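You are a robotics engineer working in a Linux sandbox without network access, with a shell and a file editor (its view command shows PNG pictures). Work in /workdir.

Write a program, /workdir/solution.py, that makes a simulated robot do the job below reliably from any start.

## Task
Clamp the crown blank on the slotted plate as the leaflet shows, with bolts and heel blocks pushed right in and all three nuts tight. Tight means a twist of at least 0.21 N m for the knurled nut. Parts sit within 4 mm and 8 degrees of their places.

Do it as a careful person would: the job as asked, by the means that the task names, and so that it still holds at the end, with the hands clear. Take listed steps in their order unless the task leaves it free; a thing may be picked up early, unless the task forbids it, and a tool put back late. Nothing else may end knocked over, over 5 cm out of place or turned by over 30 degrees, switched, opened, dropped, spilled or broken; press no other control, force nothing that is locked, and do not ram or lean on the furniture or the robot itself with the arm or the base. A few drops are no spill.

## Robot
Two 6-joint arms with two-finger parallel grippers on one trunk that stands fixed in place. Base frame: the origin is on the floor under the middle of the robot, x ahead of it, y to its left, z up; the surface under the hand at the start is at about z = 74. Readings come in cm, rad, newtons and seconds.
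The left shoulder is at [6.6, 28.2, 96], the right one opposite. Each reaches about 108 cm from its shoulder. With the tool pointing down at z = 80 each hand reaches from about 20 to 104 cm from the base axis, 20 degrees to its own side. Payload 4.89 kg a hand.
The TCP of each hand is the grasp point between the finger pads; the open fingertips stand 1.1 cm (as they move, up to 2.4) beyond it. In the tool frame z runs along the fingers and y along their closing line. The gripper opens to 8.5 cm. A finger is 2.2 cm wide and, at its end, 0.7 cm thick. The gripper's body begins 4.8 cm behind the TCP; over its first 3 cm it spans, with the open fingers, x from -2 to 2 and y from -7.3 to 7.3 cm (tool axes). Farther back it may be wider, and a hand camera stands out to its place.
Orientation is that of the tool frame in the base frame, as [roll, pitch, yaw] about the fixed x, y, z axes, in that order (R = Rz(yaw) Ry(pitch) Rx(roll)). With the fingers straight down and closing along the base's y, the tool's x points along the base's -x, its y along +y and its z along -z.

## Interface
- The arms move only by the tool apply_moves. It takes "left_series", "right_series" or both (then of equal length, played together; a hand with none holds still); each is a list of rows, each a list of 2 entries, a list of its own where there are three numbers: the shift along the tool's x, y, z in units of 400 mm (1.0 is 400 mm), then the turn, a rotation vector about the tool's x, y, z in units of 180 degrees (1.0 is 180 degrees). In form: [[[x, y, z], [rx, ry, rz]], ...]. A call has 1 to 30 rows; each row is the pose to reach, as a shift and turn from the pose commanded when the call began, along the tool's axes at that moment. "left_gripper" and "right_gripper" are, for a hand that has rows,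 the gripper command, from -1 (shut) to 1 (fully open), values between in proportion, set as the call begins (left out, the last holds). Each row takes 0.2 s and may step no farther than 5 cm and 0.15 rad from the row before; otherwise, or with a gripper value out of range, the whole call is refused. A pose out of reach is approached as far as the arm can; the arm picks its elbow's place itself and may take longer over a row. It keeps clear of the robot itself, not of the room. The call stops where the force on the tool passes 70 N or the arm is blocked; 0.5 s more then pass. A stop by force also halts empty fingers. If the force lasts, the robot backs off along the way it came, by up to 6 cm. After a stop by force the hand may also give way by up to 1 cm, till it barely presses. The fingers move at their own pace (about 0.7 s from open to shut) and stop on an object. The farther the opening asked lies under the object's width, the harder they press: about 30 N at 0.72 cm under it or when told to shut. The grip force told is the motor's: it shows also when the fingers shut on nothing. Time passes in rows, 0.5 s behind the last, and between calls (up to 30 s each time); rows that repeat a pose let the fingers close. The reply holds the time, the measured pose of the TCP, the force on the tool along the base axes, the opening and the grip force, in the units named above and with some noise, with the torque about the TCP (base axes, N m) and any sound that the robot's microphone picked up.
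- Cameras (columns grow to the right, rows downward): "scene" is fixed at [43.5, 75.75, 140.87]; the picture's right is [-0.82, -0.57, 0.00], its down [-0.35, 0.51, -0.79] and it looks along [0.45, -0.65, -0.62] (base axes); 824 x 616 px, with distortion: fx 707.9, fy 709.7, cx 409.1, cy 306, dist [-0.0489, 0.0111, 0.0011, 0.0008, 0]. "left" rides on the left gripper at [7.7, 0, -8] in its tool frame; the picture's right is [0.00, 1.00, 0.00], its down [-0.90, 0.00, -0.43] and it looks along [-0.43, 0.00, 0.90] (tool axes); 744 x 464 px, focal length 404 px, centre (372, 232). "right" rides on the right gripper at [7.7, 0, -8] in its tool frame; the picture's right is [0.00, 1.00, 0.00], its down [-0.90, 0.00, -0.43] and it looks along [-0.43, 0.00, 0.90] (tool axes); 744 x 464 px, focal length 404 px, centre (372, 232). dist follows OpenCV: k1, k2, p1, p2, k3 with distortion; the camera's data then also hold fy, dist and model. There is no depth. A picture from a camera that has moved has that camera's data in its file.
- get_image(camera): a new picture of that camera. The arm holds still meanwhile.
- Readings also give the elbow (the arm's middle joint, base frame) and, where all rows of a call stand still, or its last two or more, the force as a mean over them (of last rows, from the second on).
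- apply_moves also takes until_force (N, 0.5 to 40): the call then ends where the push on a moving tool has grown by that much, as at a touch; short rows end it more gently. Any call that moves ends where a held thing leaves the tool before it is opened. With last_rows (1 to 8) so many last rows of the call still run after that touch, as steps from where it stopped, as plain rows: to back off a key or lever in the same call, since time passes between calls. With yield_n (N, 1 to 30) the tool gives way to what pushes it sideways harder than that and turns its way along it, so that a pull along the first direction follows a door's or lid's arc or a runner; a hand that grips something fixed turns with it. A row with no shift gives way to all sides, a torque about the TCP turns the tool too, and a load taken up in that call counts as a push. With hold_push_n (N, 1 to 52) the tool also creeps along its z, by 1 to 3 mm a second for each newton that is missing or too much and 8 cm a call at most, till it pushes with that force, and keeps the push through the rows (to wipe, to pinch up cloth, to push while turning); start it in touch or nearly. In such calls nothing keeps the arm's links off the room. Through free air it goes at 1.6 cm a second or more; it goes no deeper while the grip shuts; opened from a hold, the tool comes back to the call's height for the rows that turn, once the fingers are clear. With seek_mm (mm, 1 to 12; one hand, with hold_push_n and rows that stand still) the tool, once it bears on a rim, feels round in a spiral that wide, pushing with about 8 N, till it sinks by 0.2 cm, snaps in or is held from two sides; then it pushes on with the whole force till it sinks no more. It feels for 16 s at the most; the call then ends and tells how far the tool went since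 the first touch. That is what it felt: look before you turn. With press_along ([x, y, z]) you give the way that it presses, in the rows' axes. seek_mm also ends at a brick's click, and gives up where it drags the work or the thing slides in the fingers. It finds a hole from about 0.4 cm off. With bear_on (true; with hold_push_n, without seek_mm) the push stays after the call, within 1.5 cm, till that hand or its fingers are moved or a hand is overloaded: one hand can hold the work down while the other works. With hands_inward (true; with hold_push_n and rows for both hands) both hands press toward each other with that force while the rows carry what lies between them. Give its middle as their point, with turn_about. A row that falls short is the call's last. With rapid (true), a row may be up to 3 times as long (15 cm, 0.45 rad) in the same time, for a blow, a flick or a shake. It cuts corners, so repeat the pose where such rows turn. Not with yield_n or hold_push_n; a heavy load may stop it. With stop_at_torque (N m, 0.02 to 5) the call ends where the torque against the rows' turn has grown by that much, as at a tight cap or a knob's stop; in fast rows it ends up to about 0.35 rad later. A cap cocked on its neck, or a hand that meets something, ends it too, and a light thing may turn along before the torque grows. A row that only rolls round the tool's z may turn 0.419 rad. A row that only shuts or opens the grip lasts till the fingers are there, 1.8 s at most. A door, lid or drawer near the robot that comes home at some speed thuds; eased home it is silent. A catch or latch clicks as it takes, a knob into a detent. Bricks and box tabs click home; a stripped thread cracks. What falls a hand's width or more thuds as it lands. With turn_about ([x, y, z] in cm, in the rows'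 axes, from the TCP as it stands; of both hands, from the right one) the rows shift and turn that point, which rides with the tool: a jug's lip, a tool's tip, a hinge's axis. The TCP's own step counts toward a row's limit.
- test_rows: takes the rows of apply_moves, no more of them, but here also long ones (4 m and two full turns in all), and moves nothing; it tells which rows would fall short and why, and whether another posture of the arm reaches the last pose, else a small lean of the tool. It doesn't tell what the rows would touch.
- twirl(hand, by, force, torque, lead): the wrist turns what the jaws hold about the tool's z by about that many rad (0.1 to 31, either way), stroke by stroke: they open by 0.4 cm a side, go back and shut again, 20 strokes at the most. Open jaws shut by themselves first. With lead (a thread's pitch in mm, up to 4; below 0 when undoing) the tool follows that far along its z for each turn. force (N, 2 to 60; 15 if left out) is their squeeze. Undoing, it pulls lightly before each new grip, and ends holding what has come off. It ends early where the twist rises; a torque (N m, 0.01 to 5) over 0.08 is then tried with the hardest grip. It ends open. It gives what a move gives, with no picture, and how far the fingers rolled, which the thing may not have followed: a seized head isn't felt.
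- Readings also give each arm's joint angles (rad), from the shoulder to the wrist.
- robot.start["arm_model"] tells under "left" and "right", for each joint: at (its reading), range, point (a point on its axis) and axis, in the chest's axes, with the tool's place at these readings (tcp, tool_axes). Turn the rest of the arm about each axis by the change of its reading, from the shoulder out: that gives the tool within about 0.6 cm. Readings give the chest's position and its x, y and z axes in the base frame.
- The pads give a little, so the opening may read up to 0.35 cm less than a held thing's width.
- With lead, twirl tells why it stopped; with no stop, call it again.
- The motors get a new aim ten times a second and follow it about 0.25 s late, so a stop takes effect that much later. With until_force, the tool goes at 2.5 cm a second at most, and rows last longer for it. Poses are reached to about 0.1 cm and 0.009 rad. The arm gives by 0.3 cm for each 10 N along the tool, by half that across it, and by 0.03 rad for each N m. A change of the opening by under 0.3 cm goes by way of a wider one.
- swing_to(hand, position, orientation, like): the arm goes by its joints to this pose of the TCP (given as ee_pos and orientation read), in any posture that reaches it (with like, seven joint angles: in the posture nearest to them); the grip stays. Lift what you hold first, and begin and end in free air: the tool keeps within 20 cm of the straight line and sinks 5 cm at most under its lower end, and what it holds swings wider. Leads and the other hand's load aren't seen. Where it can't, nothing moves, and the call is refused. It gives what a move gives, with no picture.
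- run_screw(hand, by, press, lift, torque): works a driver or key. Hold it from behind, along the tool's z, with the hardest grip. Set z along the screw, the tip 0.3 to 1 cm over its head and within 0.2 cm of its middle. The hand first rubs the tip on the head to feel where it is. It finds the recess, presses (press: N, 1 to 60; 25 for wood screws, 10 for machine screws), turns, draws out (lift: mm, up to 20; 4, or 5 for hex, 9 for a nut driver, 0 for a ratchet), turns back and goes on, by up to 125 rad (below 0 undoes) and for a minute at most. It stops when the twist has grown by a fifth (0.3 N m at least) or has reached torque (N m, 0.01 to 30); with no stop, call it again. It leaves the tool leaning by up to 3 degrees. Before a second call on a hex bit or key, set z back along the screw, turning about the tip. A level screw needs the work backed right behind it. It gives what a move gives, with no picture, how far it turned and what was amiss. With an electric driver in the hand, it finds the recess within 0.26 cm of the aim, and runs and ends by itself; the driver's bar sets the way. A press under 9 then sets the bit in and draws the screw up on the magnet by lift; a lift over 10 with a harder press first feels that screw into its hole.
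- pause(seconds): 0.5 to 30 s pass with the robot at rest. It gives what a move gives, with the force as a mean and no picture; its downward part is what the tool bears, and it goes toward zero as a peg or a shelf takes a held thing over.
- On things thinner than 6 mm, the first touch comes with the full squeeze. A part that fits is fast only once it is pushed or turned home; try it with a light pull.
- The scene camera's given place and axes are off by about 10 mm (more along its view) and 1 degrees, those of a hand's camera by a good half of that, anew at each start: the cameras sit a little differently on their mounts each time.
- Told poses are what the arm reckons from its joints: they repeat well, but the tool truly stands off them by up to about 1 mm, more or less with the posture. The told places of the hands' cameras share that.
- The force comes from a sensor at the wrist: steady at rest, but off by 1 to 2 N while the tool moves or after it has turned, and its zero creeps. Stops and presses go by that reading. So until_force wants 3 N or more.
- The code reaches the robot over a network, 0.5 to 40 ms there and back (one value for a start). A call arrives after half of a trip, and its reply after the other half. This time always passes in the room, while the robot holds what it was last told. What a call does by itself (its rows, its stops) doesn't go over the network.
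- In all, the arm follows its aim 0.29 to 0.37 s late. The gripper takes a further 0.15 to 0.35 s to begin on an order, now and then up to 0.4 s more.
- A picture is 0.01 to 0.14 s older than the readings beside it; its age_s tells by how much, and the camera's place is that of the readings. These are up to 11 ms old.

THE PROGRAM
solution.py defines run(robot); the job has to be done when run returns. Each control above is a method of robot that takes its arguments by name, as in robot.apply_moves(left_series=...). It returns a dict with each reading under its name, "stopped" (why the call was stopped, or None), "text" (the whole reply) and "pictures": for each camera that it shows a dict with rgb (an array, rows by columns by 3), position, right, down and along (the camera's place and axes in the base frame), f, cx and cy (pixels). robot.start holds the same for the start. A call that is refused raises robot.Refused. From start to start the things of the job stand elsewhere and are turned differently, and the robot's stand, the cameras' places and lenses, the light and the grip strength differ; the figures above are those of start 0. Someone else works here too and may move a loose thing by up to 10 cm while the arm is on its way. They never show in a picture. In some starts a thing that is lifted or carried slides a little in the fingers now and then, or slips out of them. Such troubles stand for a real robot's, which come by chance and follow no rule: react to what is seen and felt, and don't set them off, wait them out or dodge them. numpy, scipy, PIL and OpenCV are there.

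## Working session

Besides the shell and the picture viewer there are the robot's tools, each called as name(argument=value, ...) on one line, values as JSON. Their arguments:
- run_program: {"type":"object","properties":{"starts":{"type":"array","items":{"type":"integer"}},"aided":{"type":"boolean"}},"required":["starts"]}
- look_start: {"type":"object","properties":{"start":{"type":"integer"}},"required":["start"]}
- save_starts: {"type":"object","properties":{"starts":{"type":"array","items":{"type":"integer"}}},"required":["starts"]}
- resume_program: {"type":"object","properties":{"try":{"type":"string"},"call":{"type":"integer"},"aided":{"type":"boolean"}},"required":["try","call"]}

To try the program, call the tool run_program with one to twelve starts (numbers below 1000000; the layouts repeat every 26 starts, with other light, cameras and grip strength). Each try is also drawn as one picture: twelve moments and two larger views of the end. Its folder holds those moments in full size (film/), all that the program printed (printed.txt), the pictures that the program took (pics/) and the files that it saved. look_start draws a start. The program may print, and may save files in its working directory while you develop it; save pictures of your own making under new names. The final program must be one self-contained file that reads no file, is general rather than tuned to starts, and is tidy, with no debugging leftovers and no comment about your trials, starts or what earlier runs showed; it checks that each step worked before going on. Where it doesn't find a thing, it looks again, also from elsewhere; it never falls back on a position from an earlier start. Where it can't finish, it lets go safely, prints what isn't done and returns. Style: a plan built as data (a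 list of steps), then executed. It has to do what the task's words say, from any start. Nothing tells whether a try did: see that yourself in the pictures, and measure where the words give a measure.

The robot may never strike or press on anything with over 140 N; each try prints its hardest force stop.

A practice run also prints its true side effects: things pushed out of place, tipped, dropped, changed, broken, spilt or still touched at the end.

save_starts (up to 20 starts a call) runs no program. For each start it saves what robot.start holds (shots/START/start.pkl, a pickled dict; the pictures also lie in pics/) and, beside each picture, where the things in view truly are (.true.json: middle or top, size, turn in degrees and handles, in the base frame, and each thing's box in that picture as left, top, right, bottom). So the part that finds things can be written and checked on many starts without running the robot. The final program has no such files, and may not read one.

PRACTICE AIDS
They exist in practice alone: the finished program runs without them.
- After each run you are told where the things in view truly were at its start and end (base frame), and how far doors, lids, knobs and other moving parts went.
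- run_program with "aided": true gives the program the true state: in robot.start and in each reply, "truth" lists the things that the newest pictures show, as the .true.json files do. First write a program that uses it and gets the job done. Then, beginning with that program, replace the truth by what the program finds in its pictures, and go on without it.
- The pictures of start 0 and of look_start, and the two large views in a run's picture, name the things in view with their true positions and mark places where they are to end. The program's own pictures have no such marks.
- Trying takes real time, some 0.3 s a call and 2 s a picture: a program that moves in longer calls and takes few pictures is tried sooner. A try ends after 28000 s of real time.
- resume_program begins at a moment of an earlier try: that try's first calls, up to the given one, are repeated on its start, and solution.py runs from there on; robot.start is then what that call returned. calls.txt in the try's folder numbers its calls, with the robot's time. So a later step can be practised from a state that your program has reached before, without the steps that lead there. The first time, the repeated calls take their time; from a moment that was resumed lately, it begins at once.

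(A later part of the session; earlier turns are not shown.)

View /workdir/v/a.png

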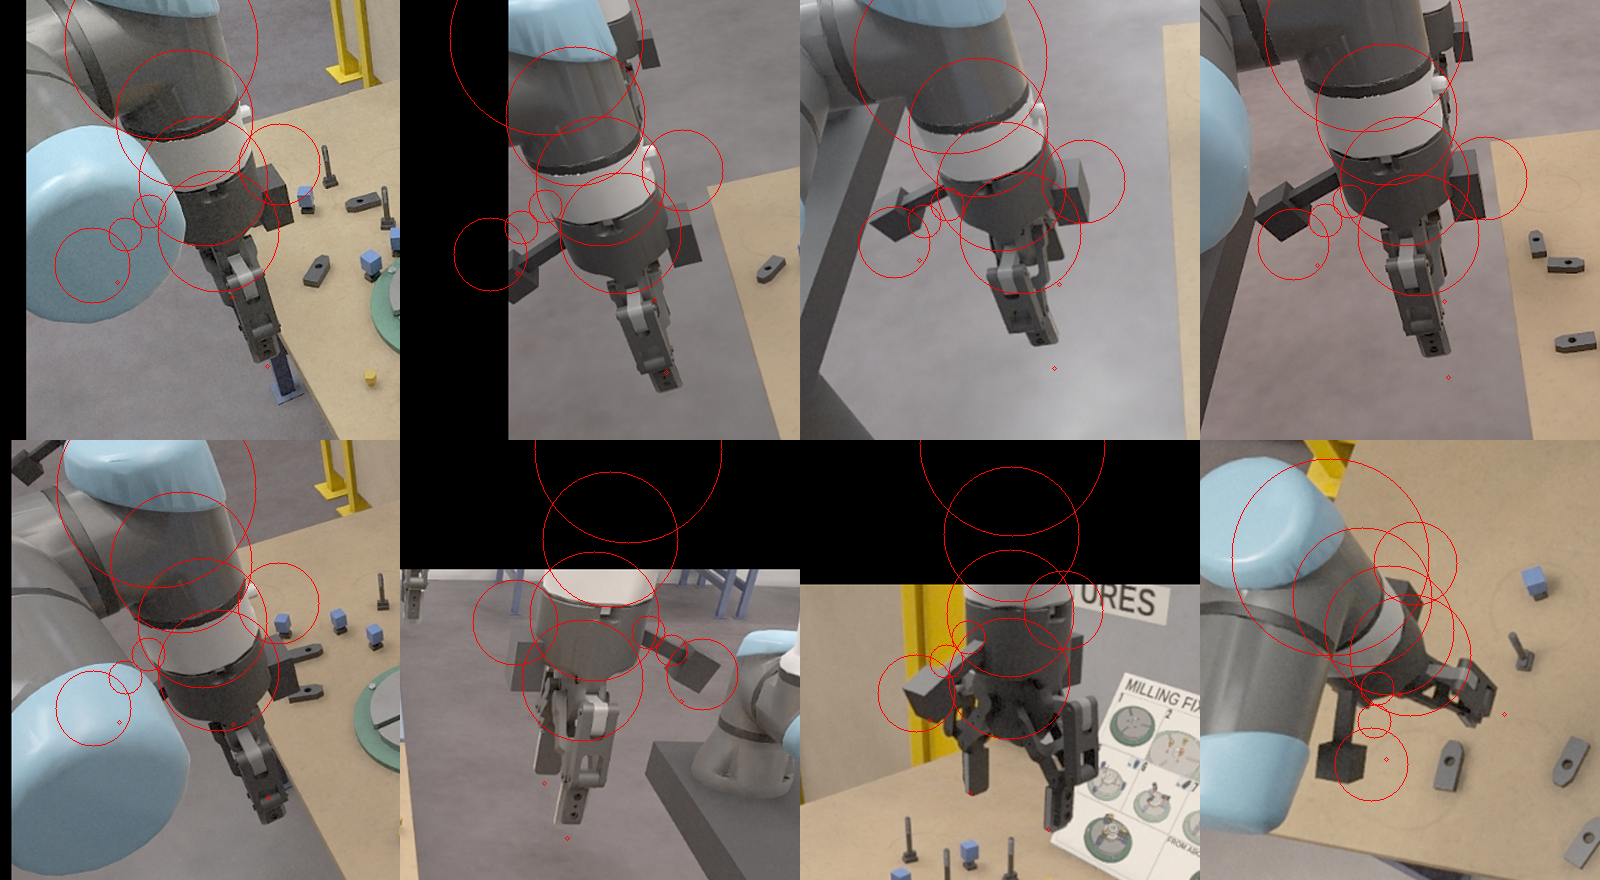

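```bash
cd /workdir && ls -la . src dev runs && cat src/a_geometry.py src/b_shapes.py
```

```text
.:
total 132
drwxr-xr-x 10 agent agent  4096 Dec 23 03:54 .
drwxr-xr-x 22 root  root   4096 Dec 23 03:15 ..
drwxr-xr-x  2 agent agent  4096 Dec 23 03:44 __pycache__
drwxr-xr-x  2 agent agent  4096 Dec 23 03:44 dev
-rw-r--r--  1 agent agent  8531 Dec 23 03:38 geo.py
-rw-r--r--  1 agent agent   181 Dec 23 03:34 mk.sh
-rw-r--r--  1 agent agent   432 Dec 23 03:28 mont.py
-rw-r--r--  1 agent agent   202 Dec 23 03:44 o.sh
drwxr-xr-x  2 agent agent  4096 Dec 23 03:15 pics
drwxr-xr-x 11 agent agent  4096 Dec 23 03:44 runs
drwxr-xr-x 36 agent agent  4096 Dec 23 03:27 shots
-rw-r--r--  1 agent agent 20804 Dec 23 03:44 solution.py
drwxr-xr-x  2 agent agent  4096 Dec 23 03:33 src
drwxr-xr-x  3 agent agent  4096 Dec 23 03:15 start0
-rw-r--r--  1 agent agent  1288 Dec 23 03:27 t1.py
-rw-r--r--  1 agent agent   897 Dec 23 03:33 t2.py
-rw-r--r--  1 agent agent  1757 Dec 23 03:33 t3.py
-rw-r--r--  1 agent agent   730 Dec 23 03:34 t4.py
-rw-r--r--  1 agent agent  1486 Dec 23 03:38 t5.py
-rw-r--r--  1 agent agent  1033 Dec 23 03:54 t6.py
-rw-r--r--  1 agent agent   910 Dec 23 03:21 tr.py
drwxr-xr-x  2 agent agent  4096 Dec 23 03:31 v
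-rw-r--r--  1 agent agent   746 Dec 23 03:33 x0.pkl
-rw-r--r--  1 agent agent  2737 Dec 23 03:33 x1.pkl
-rw-r--r--  1 agent agent  1985 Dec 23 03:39 x2.pkl

dev:
total 48
drwxr-xr-x  2 agent agent 4096 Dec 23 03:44 .
drwxr-xr-x 10 agent agent 4096 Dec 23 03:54 ..
-rw-r--r--  1 agent agent 2725 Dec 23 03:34 arm1.py
-rw-r--r--  1 agent agent 2800 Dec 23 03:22 base0.py
-rw-r--r--  1 agent agent  727 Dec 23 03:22 e1.py
-rw-r--r--  1 agent agent 1942 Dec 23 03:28 e2.py
-rw-r--r--  1 agent agent 1275 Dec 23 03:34 e3.py
-rw-r--r--  1 agent agent 1397 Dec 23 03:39 e4.py
-rw-r--r--  1 agent agent 1052 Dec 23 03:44 e5.py
-rw-r--r--  1 agent agent 1103 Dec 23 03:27 kin0.py
-rw-r--r--  1 agent agent 3903 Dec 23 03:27 lib0.py
-rw-r--r--  1 agent agent 2438 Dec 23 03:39 x1.py

runs:
total 44
drwxr-xr-x 11 agent agent 4096 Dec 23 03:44 .
drwxr-xr-x 10 agent agent 4096 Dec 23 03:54 ..
drwxr-xr-x  3 agent agent 4096 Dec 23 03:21 003_start13
drwxr-xr-x  4 agent agent 4096 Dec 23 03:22 004_start0
drwxr-xr-x  4 agent agent 4096 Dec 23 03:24 005_start0
drwxr-xr-x  4 agent agent 4096 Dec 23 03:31 007_start0
drwxr-xr-x  4 agent agent 4096 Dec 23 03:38 008_start22
drwxr-xr-x  4 agent agent 4096 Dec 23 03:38 008_start48
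drwxr-xr-x  4 agent agent 4096 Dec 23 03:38 008_start74
drwxr-xr-x  4 agent agent 4096 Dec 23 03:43 009_start22
drwxr-xr-x  4 agent agent 4096 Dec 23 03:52 010_start22

src:
total 16
drwxr-xr-x  2 agent agent 4096 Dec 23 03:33 .
drwxr-xr-x 10 agent agent 4096 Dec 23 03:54 ..
-rw-r--r--  1 agent agent 2306 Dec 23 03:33 a_geometry.py
-rw-r--r--  1 agent agent 3841 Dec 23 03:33 b_shapes.py
import itertools
from dataclasses import dataclass, field

import cv2
import numpy as np
from scipy.spatial import ConvexHull
from scipy.spatial.transform import Rotation

# ------------------------------------------------------------------ geometry
# Lengths are in cm, angles in rad, poses are 4 x 4 matrices.

PI = np.pi
rad = np.radians
UP = np.array([0.0, 0.0, 1.0])


def norm(v):
    return np.linalg.norm(v, axis=-1)


def unit(v):
    v = np.asarray(v, float)
    return v / np.maximum(norm(v), 1e-9)[..., None]


def wrap(angle, period=2 * PI):
    return (angle + period / 2) % period - period / 2


def pose(position=(0, 0, 0), rotvec=(0, 0, 0)):
    T = np.eye(4)
    T[:3, :3] = cv2.Rodrigues(np.array(rotvec, float))[0]
    T[:3, 3] = position
    return T


def about_z(angle):
    return pose(rotvec=(0, 0, angle))


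def inverse(T):
    inv = np.eye(4)
    inv[:3, :3] = T[:3, :3].T
    inv[:3, 3] = -T[:3, :3].T @ T[:3, 3]
    return inv


def apply(T, points):
    return np.asarray(points, float) @ T[:3, :3].T + T[:3, 3]


def shifted(T, by):
    T = T.copy()
    T[:3, 3] += by
    return T


def turned(T, rotvec, centre):
    """T turned about a point; both are given in the frame that T is given in."""
    return pose(centre, rotvec) @ shifted(T, -np.asarray(centre))


def rotvec_of(T):
    return Rotation.from_matrix(T[:3, :3]).as_rotvec()


def yaw_of(T):
    return np.arctan2(T[1, 0], T[0, 0])


def lean_of(T):
    return np.arccos(np.clip(T[2, 2], -1, 1))


def apart(A, B):
    """Distance and angle between two poses."""
    return norm(A[:3, 3] - B[:3, 3]), norm(rotvec_of(inverse(A) @ B))


def between(A, B, share):
    T = A @ pose(rotvec=share * rotvec_of(inverse(A) @ B))
    T[:3, 3] = A[:3, 3] + share * (B[:3, 3] - A[:3, 3])
    return T


def circle(radius, count, at=(0, 0)):
    angle = 2 * PI * np.arange(count) / count
    return np.c_[np.cos(angle), np.sin(angle)] * radius + at


def oblong(length, width, bevel=0.0):
    """Corners of a rectangle, anticlockwise, cut off by a bevel."""
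    x, y = length / 2, width / 2
    half = [(x, y - bevel), (x - bevel, y), (bevel - x, y), (-x, y - bevel)] if bevel else [(x, y), (-x, y)]
    return np.r_[half, np.negative(half)]


def at_height(outline, z):
    return np.c_[outline, np.full(len(outline), z)]


# -------------------------------------------------------------------- shapes

class Shape:
    """A union of convex solids, with points along the edges that a camera can see."""

    def __init__(self, spacing=0.12):
        self.spacing = spacing
        self.corners = []
        self.planes = []
        self.barrels = []
        self.points = np.zeros((0, 3))
        self.tangents = np.zeros((0, 3))

    def steps(self, length):
        count = max(1, int(length / self.spacing + 0.37))
        return (np.arange(count)[:, None] + 0.5) / count

    def line(self, a, b):
        a, b = np.array(a, float), np.array(b, float)
        share = self.steps(norm(b - a))
        self.points = np.r_[self.points, a + share * (b - a)]
        self.tangents = np.r_[self.tangents, np.tile(unit(b - a), (len(share), 1))]
        return self

    def ring(self, radius, z, at=(0, 0), arc=(0, 2 * PI)):
        angle = arc[0] + (arc[1] - arc[0]) * self.steps((arc[1] - arc[0]) * min(radius, np.sqrt(radius)))
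        outward = np.c_[np.cos(angle), np.sin(angle), 0 * angle]
        self.points = np.r_[self.points, radius * outward + [*at, z]]
        self.tangents = np.r_[self.tangents, np.cross(UP, outward)]
        return self

    def solid(self, corners):
        self.corners.append(np.array(corners, float))
        self.planes.append(np.unique(ConvexHull(corners).equations.round(6), axis=0))
        return self

    def prism(self, outline, z0, z1):
        low, high = at_height(outline, z0), at_height(outline, z1)
        for i in range(len(low)):
            self.line(low[i - 1], low[i]).line(high[i - 1], high[i]).line(low[i], high[i])
        return self.solid(np.r_[low, high])

    def barrel(self, radius, z0, z1, bevel=0.0, at=(0, 0)):
        self.barrels.append((radius, z0, z1 - bevel, np.array(at, float)))
        rims = [(radius, z0), (radius, z1 - bevel)] + [(radius - bevel, z1)] * bool(bevel)
        for r, z in rims:
            self.ring(r, z, at)
        sides = 4 * int(4 + radius)
        return self.solid(np.vstack([at_height(circle(r, sides, at), z) for r, z in rims]))

    @property
    def hull(self):
        return np.vstack(self.corners)

    @property
    def middle(self):
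        return (self.hull.min(0) + self.hull.max(0)) / 2

    def edges(self, eye):
        """Edge points and their tangents, with the flanks of the barrels as seen from eye."""
        points, tangents = [self.points], [self.tangents]
        for radius, z0, z1, at in self.barrels:
            toward = eye[:2] - at
            spread = np.arccos(min(1.0, radius / max(norm(toward), 1e-9)))
            z = z0 + (z1 - z0) * self.steps(z1 - z0)
            for angle in np.arctan2(toward[1], toward[0]) + np.array([-spread, spread]):
                points.append(z * UP + [*(at + radius * np.array([np.cos(angle), np.sin(angle)])), 0])
                tangents.append(np.tile(UP, (len(z), 1)))
        return np.vstack(points), np.vstack(tangents)

    def hides(self, eye, points, grow=-0.02, reach=1.0):
        """Which of the sight lines from eye to the points (times reach) pass through the shape."""
        hidden = np.zeros(len(points), bool)
        rays = (points - eye).astype(np.float32)
        for planes in self.planes:
            slope = planes[:, :3].astype(np.float32) @ rays.T + 1e-12
            share = (grow - planes[:, :3] @ eye - planes[:, 3]).astype(np.float32)[:, None] / slope
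            enter = np.where(slope < 0, share, 0).max(0)
            leave = np.where(slope > 0, share, reach).min(0)
            hidden |= enter < np.minimum(leave, reach)
        return hidden

    def distance(self, points):
        """A lower bound of the distance from the shape; below zero inside it."""
        return np.min([(planes[:, :3] @ points.T + planes[:, 3:]).max(0) for planes in self.planes], 0)
```

```bash
cd /workdir && cat geo.py dev/arm1.py mk.sh o.sh tr.py mont.py
```

```text
# dev: fit shape dimensions + camera mount
exec(open('src/a_geometry.py').read()+open('src/b_shapes.py').read())
import pickle
from mont import *
np.set_printoptions(suppress=True,precision=3,linewidth=170)
class V:
    def __init__(s,l):
        s.side=l[1]; c=l[2]['pictures'][l[1]]; r=l[2]['last']; s.r=r; s.truth=l[2].get('truth'); s.tag=l[0]
        s.rgb=c['rgb']; s.im=cv2.GaussianBlur(c['rgb'].astype('f4'),(0,0),.6); s.f=c['f']; s.c=np.array([c['cx'],c['cy']])-.5
        s.told=np.eye(4); s.told[:3,:3]=Rotation.from_matrix(np.array([c['right'],c['down'],c['along']]).T).as_matrix(); s.told[:3,3]=c['position']
        s.tool=pose(r[s.side+'_ee_pos'],Rotation.from_euler('xyz',r[s.side+'_orientation']).as_rotvec()); s.gap=r[s.side+'_finger_gap']
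    def proj(s,P): return P[:,:2]/P[:,2:]*s.f+s.c
MOUNT=np.eye(4); MOUNT[:3,:3]=Rotation.from_matrix(np.array([[0,1,0],[-.9026,0,-.4305],[-.4305,0,.9026]]).T).as_matrix(); MOUNT[:3,3]=[7.7,0,-8.1]
def fingers(gap):
    S=Shape()
    for s in (1,-1):
        g=gap/2
        S.solid([[x,s*y,z] for x in(-1.25,1.25) for y in (g-.1,g+1.5) for z in (-3,2.5 if gap<8 else 1.4)])
        S.solid([[x,s*y,z] for x in(-2,2) for y in (g-.3,g+4) for z in (-7,-1)])
    return S
def match(v,S,T,reach,occ=(),crowd=1.2):
    "T: object->camera"
    eye=inverse(T)[:3,3]; P,D=S.edges(eye); Pc=apply(T,P)
    uv=v.proj(Pc); t=unit(v.proj(apply(T,P+.01*D))-uv); n=t[:,::-1]*[1,-1]
    ok=(Pc[:,2]>1)&(uv>reach+2).all(1)&(uv<np.array(v.im.shape[1::-1])-reach-3).all(1)
    ok[ok]=~S.hides(eye,P[ok])
    for S2,T2 in occ:
        I=inverse(T2); ok[ok]=~S2.hides(I[:3,3],apply(I,Pc[ok]),.1)
    i=np.flatnonzero(ok)
    if not len(i): return i,np.zeros((0,2)),np.zeros((0,2)),np.zeros(0)
    uv,t,n=uv[i],t[i],n[i]
    s=np.arange(-reach-1,reach+1.01,.5)
    pr=0
    for k in (-1,0,1):
        m=(uv[:,None]+n[:,None]*s[:,None]+k*t[:,None]).astype('f4'); pr=pr+cv2.remap(v.im,m,None,cv2.INTER_CUBIC)/3
    g=norm(pr[:,2:]-pr[:,:-2]); s=s[1:-1]
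    pk=(g[:,1:-1]>=g[:,:-2])&(g[:,1:-1]>=g[:,2:])
    sc=g[:,1:-1]*pk*np.exp(-.5*(s[1:-1]/reach/.7)**2); j=sc.argmax(1)+1; a=np.arange(len(i))
    g0,g1,g2=g[a,j-1],g[a,j],g[a,j+1]; d=s[j]+.25*(g0-g2)/np.minimum(g0-2*g1+g2,-1e-6)
    w=np.clip((g1-4)/10,0,1)*(sc.max(1)>0); k=w>0
    return i[k],(uv+n*d[:,None])[k],n[k],w[k]
def draw(v,S,T,box=None,sc=4,m=None,g=.7):
    eye=inverse(T)[:3,3]; P,D=S.edges(eye); P=P[~S.hides(eye,P)]; uv=v.proj(apply(T,P))
    if box is None:
        c=(uv.min(0)+uv.max(0))/2; h=(uv.max(0)-uv.min(0)).max()/2+8; box=(c[0]-h,c[1]-h,c[0]+h,c[1]+h); sc=400/(2*h) if sc==4 else sc/(2*h)
    M=np.array([[-sc,0,sc*box[2]],[0,-sc,sc*box[3]]]); im=cv2.warpAffine(gam(v.rgb,g),M,(int(round((box[2]-box[0])*sc)),int(round((box[3]-box[1])*sc))),flags=cv2.INTER_CUBIC)
    for p in uv@M[:,:2].T+M[:,2]:
        if abs(p).max()<5000: cv2.circle(im,(int(p[0]*8),int(p[1]*8)),6,(255,0,0),-1,cv2.LINE_AA,3)
    return im
def plate(Rb=13.4,hb=1.2,Rp=10.5,hp=3.2,rp=1.2,zp=6.1,cp=.25,rh=.62,Rh=3.1,r0=4.6,w=.6,wm=.9,lm=.5,wl=1.25,hl=.9):
    S=Shape(.15).barrel(Rb,0,hb).barrel(rp,hp,zp,cp)
    for k in range(3):
        Z=about_z(k*2*PI/3); a=np.arcsin(wm/Rp)
        S.ring(Rp,hp-.04,arc=(k*2*PI/3+a,(k+1)*2*PI/3-a)); a=np.arcsin(wl/Rp)
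        S.ring(Rp,hb,arc=(k*2*PI/3+a,(k+1)*2*PI/3-a))
        S.ring(rh,hp,apply(Z,[-Rh,0,0])[:2])
        S.line(*apply(Z,[[r0,-w,hp],[r0,w,hp]]))
        for s in (1,-1):
            S.line(*apply(Z,[[r0,s*w,hp],[Rp-lm,s*w,hp]])).line(*apply(Z,[[Rp-lm,s*w,hp],[np.sqrt(Rp**2-wm**2),s*wm,hp]]))
    S.solid(np.r_[at_height(circle(Rp,48),hb),at_height(circle(Rp,48),hp-.04)])
    return S
def bundle(obs,x,build,free,prior={},reaches=(8,5,3,2,2),verbose=True):
    """x: dict name->array/float. obs: list of (view,shapekey,posefn(x,view)->obj2cam). build(key,x)->Shape"""
    keys=[(k,i) for k in free for i in (range(len(x[k])) if np.ndim(x[k]) else [None])]
    def add(x,d):
        x={k:np.array(v,float) if np.ndim(v) else v for k,v in x.items()}
        for (k,i),e in zip(keys,d):
            if i is None: x[k]+=e
            else: x[k][i]+=e
        return x
    x0=x; tot=np.zeros(len(keys)); sig=np.array([(prior.get(k,1.) if i is None else np.broadcast_to(prior.get(k,1.),len(x[k]))[i]) for k,i in keys])
    for reach in reaches:
        Sh={k:build(k,x) for k in set(o[1] for o in obs)}
        M=[match(v,Sh[k],f(x,v),reach,[(fingers(v.gap),inverse(MOUNT@pose(x[v.side][:3],x[v.side][3:])))] if k!='finger' else ()) for v,k,f in obs]
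        def res(x):
            Sh={k:build(k,x) for k in set(o[1] for o in obs)}; out=[]
            for (v,k,f),(i,q,n,w) in zip(obs,M):
                T=f(x,v); P=Sh[k].edges(inverse(T)[:3,3])[0]; v.f=x.get('f',v.f)
                out.append(((v.proj(apply(T,P[np.minimum(i,len(P)-1)]))-q)*n).sum(1))
            return out
        rs=res(x); r=np.concatenate(rs); J=np.array([(np.concatenate(res(add(x,np.eye(len(keys))[j]*1e-6)))-r)/1e-6 for j in range(len(keys))]).T
        w0=np.concatenate([m[3] for m in M]); d=np.zeros(len(keys))
        for it in range(8):
            w=w0/(1+((r+J@d)/(reach/5*(2 if it<3 else 1)))**2)
            H=J.T@(J*w[:,None])+np.diag(1/sig**2); d=-np.linalg.solve(H,J.T@(w*r)+tot/sig**2)
        x=add(x,d); tot+=d; rs=res(x)
    if verbose:
        print('med',np.array([np.median(abs(a)) if len(a) else -1 for a in rs]),'all',np.median(abs(np.concatenate(rs))).round(3))
        print({k:np.round(x[k],4).tolist() for k in free})
    return x
def camT(x,v,mode='told'):
    return (v.told if mode=='told' else v.tool@MOUNT)@pose(x[v.side][:3],x[v.side][3:])
def place(name,mode='told'):
    return lambda x,v: inverse(camT(x,v,mode))@pose(x[name][:3],(0,0,x[name][3]))
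import inspect,functools
def defaults(fn): return {fn.__name__+'.'+k:p.default for k,p in inspect.signature(fn).parameters.items()}
@functools.lru_cache(200)
def _b(fn,a): return fn(*a)
def builder(*fns):
    d={f.__name__:f for f in fns}
    return lambda k,x:_b(d[k],tuple(x[n] for n in defaults(d[k])))
def button(r=.8,rs=.48,hs=1.2,h=2.2,c=.08): return Shape(.06).barrel(rs,0,hs).barrel(r,hs,h,c)
def nut(r=1.35,rs=.95,hs=.5,h=1.6,c=.06,rh=.52): return Shape(.06).barrel(rs,0,hs).barrel(r,hs,h,c).ring(rh,h)
def washer(r=1.2,h=.4,c=.05,rh=.62): return Shape(.06).barrel(r,0,h,c).ring(rh,h)
def blank(r=4.2,hf=1.4,rb=2.5,h=3.8,c=.08,rh=1.25): return Shape(.08).barrel(r,0,hf,c).barrel(rb,hf,h,c).ring(rh,h)
def bolt(l=2.4,w=1.8,hf=.75,ln=2.1,wn=.96,hn=1.6,r=.48,h=7.9,rt=.44):
    return Shape(.08).prism(oblong(l,w,.12),0,hf).prism(oblong(ln,wn,.1),hf,hn).barrel(r,hn,5.2).barrel(rt,5.2,h)
def heel(l=2.2,w=1.8,hf=.75,ln=1.9,wn=.96,hn=1.85,lb=2.2,wb=2.4,h=4.3):
    return Shape(.08).prism(oblong(l,w,.12),0,hf).prism(oblong(ln,wn,.1),hf,hn).prism(oblong(lb,wb),hn,h)
def strap(back=3.3,nose=2.5,sh=1.3,w=1.2,wn=.6,h=1.4,rh=.6):
    return Shape(.08).prism([(back,w),(-sh,w),(-nose,wn),(-nose,-wn),(-sh,-w),(back,-w)],0,h).ring(rh,h-.1)
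def finger(g=4.25,tip=1.1,w=1.1,t=.75,l=3.75):
    S=Shape(.08)
    for s in (1,-1):
        S.solid([[x,s*y,z] for x in(-w,w) for y in (g,g+t) for z in (tip-l,tip)])
        S.line([w,s*g,tip],[w,s*(g+t),tip]).line([w,s*g,tip],[-w+.2,s*g,tip]).line([-w,s*g,tip-.3],[-w,s*g,tip-l+.3]).line([w,s*(g+t),tip],[w,s*(g+t),tip-l]).line([w,s*(g+.1),tip-l],[w,s*(g+t-.25),tip-l])
    return S
def plate(Rb=12.3,hb=1.2,Rp=9.5,hp=3.0,rp=1.15,zp=5.4,cp=.24,rh=.58,Rh=3.1,r0=4.4,w=.52,wm=.72,lm=.42,wl=1.25):
    S=Shape(.15).barrel(Rb,0,hb).barrel(rp,hp,zp,cp)
    for k in range(3):
        Z=about_z(k*2*PI/3); a=np.arcsin(wm/Rp)
        S.ring(Rp,hp-.04,arc=(k*2*PI/3+a,(k+1)*2*PI/3-a)); a=np.arcsin(wl/Rp)
        S.ring(Rp,hb,arc=(k*2*PI/3+a,(k+1)*2*PI/3-a))
        S.ring(rh,hp,apply(Z,[-Rh,0,0])[:2])
        S.line(*apply(Z,[[r0,-w,hp],[r0,w,hp]]))
        for s in (1,-1):
            S.line(*apply(Z,[[r0,s*w,hp],[Rp-lm,s*w,hp]])).line(*apply(Z,[[Rp-lm,s*w,hp],[np.sqrt(Rp**2-wm**2),s*wm,hp]]))
    S.solid(np.r_[at_height(circle(Rp,48),hb),at_height(circle(Rp,48),hp-.04)])
    return S
@functools.lru_cache(500)
def fing(gap,z0,arm,c,w,t,dg,k,rr=.3):
    g=gap/2+dg; tip=z0+np.sqrt(arm**2-(gap/2-c)**2)-arm; S=Shape(.08)
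    for s in (1,-1):
        e=k*(gap-4)/4
        S.solid([[x,s*y,z] for x in(-w+.1,w-.1) for y in (g+.05,g+t-.05) for z in (tip-3.7,tip-.2)])
        S.line([w-rr*.17,s*(g+.1),tip-rr*.45],[w-rr*.17,s*(g+t-.1),tip-rr*.45]).line([w-.3,s*g,tip],[-w+.3,s*g,tip]).line([-w,s*g,tip-.3],[-w,s*(g+e),tip-3.4]).line([w,s*(g+t),tip-.3],[w,s*(g+t+e),tip-3.4])
    return S
import pickle
LOG=[]
DOWN = pose(rotvec=(0, PI, 0))
def tool(position,yaw=0,tilt=0): return pose(position,(0,0,yaw))@pose(rotvec=(0,-tilt,0))@DOWN
class Arm:
    def __init__(s,robot,side):
        s.robot,s.side=robot,side; s.sign=1 if side=='left' else -1; s.off=np.zeros(3); s.offR=np.eye(3); s.read(robot.start)
    def read(s,r):
        k=s.side; s.rep=r; s.raw=pose(r[k+'_ee_pos'],Rotation.from_euler('xyz',r[k+'_orientation']).as_rotvec())
        s.F=np.array(r[k+'_ft_force']); s.M=np.array(r[k+'_wrist_torque']); s.gap=r[k+'_finger_gap']; s.gf=r[k+'_finger_force']
    @property
    def T(s):
        T=shifted(s.raw,s.off); T[:3,:3]=s.offR@T[:3,:3]; return T
    def stretch(s,T):
        W=T[:3,3]-24.2*T[:3,2]-[6,42*s.sign,96]; h=np.arctan2(W[1],W[0])+s.sign*np.arcsin(13.4/norm(W[:2]))
        n=np.array([-np.sin(h),np.cos(h),0]); a=unit(np.cross(T[:3,2],n)); return norm(W+13.4*s.sign*n-10*a)
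    def play(s,Ts,grip=None,**kw):
        for i in range(0,len(Ts),30):
            I=inverse(s.T); a={s.side+'_series':[[((I@T)[:3,3]/40).tolist(),(rotvec_of(I@T)/PI).tolist()] for T in Ts[i:i+30]]}
            if grip is not None: a[s.side+'_gripper']=float(np.clip(grip/4.25-1,-1,1))
            s.read(s.robot.apply_moves(**a,**kw)); s.goal=Ts[-1]
            if s.rep['stopped']: break
        return s.rep
    def line(s,A,B,step=4.5):
        d,a=apart(A,B); n=int(max(d/step,a/.14))+1
        return [between(A,B,k/n) for k in range(1,n+1)]
    def go(s,T=None,step=4.5,wait=0,**kw):
        T=s.T if T is None else T
        return s.play(s.line(s.T,T,step)+[T]*wait,**kw)
    def by(s,d,**kw): return s.go(shifted(s.T,d),**kw)
    def show(s,tag=''):
        print(tag,s.side[0],s.rep['time_s'],s.T[:3,3].round(2),'e',(s.T-s.goal)[:3,3].round(2),(1000*rotvec_of(s.T@inverse(s.goal))).round(),'F',s.F,s.M,'g',s.gap,s.gf,'|'.join(x for x in s.rep['text'].split('\n') if not x.startswith(('left_','right_','time_s','chest')) and 'allow' not in x))
    def aim(s,pt,dist,yaw=0,tilt=0,up=0):
        T=tool(pt,yaw,tilt); a=np.array([-np.sin(.445-up),0,np.cos(.445-up)])
        return T@pose(-(np.array([7.7,0,-8.1])+a*dist))
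    def pic(s,tag='',cam=None):
        cam=cam or s.side
        rep=s.robot.get_image(camera=cam); rep['last']={k:v for k,v in s.rep.items() if k!='pictures'}; LOG.append((tag,cam,rep))
        if cam==s.side:
            v=V(LOG[-1]); S=v.told@inverse(MOUNT); s.off=S[:3,3]-s.raw[:3,3]; s.offR=S[:3,:3]@s.raw[:3,:3].T; return v
def run(robot):
    import sys,traceback; o=sys.stdout; sys.stdout=open('out.txt','w')
    try: main(robot)
    except Exception: traceback.print_exc(file=sys.stdout); print('crash',file=o)
    pickle.dump(LOG,open('log.pkl','wb')); sys.stdout.flush()
(cat src/a_geometry.py src/b_shapes.py; grep -v "^exec\|^from mont" geo.py; cat dev/arm1.py; for f in "$@"; do cat dev/$f.py; done) > solution.py; python3 -m py_compile solution.py
d=$(ls -d runs/*${1}* | tail -1); sed -e 's/([a-z]* hand): the force on the tool changed by as much as was asked.*/F/' -e 's/  */ /g' -e 's/\[ /[/g' -e 's/\. / /g' -e 's/stops so far[^|]*//' $d/out.txt
import json,pickle,numpy as np
def truth(i):
    T={}
    for c in ('scene','left','right'):
        for t in json.load(open(f'shots/{i}/pics/000_{c}.true.json'))['things']:
            T[(t['name'],tuple(t['centre']))]=t
    return list(T.values())
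if __name__=='__main__':
  for i in range(26):
    s=pickle.load(open(f'shots/{i}/start.pkl','rb'))
    T=truth(i)
    print(i,len(T),s['left_ee_pos'],s['right_ee_pos'],s['chest position'],s['pictures']['scene']['position'])
    o=''
    for n in sorted(set(t['name'] for t in T)):
        o+=' '+n.split()[-1][:2]+n[0]+':'+' '.join('%.0f,%.0f'%(t['centre'][0],t['centre'][1])+('/%.0f'%t['yaw'] if n[0] in 'hst' else '')+('' if t['foot_top_z'][0] in(74.0,75.8) else '@%.1f'%t['foot_top_z'][0])+('T%d'%t['tilt'] if t['tilt'] else '') for t in T if t['name']==n)
    print('   ',o)
  print(set((t['name'],tuple(t['size'])) for i in range(26) for t in truth(i)))
import cv2,numpy as np,pickle,sys
def mont(ims,cols,out='v/a.png'):
    h=max(i.shape[0] for i in ims); w=max(i.shape[1] for i in ims)
    ims=[cv2.copyMakeBorder(i,0,h-i.shape[0],0,w-i.shape[1],cv2.BORDER_CONSTANT) for i in ims]
    while len(ims)%cols: ims.append(ims[0]*0)
    cv2.imwrite(out,np.vstack([np.hstack(ims[k:k+cols]) for k in range(0,len(ims),cols)])[...,::-1])
def gam(i,g=.7): return (255*(i/255.)**g).astype('u1')
```

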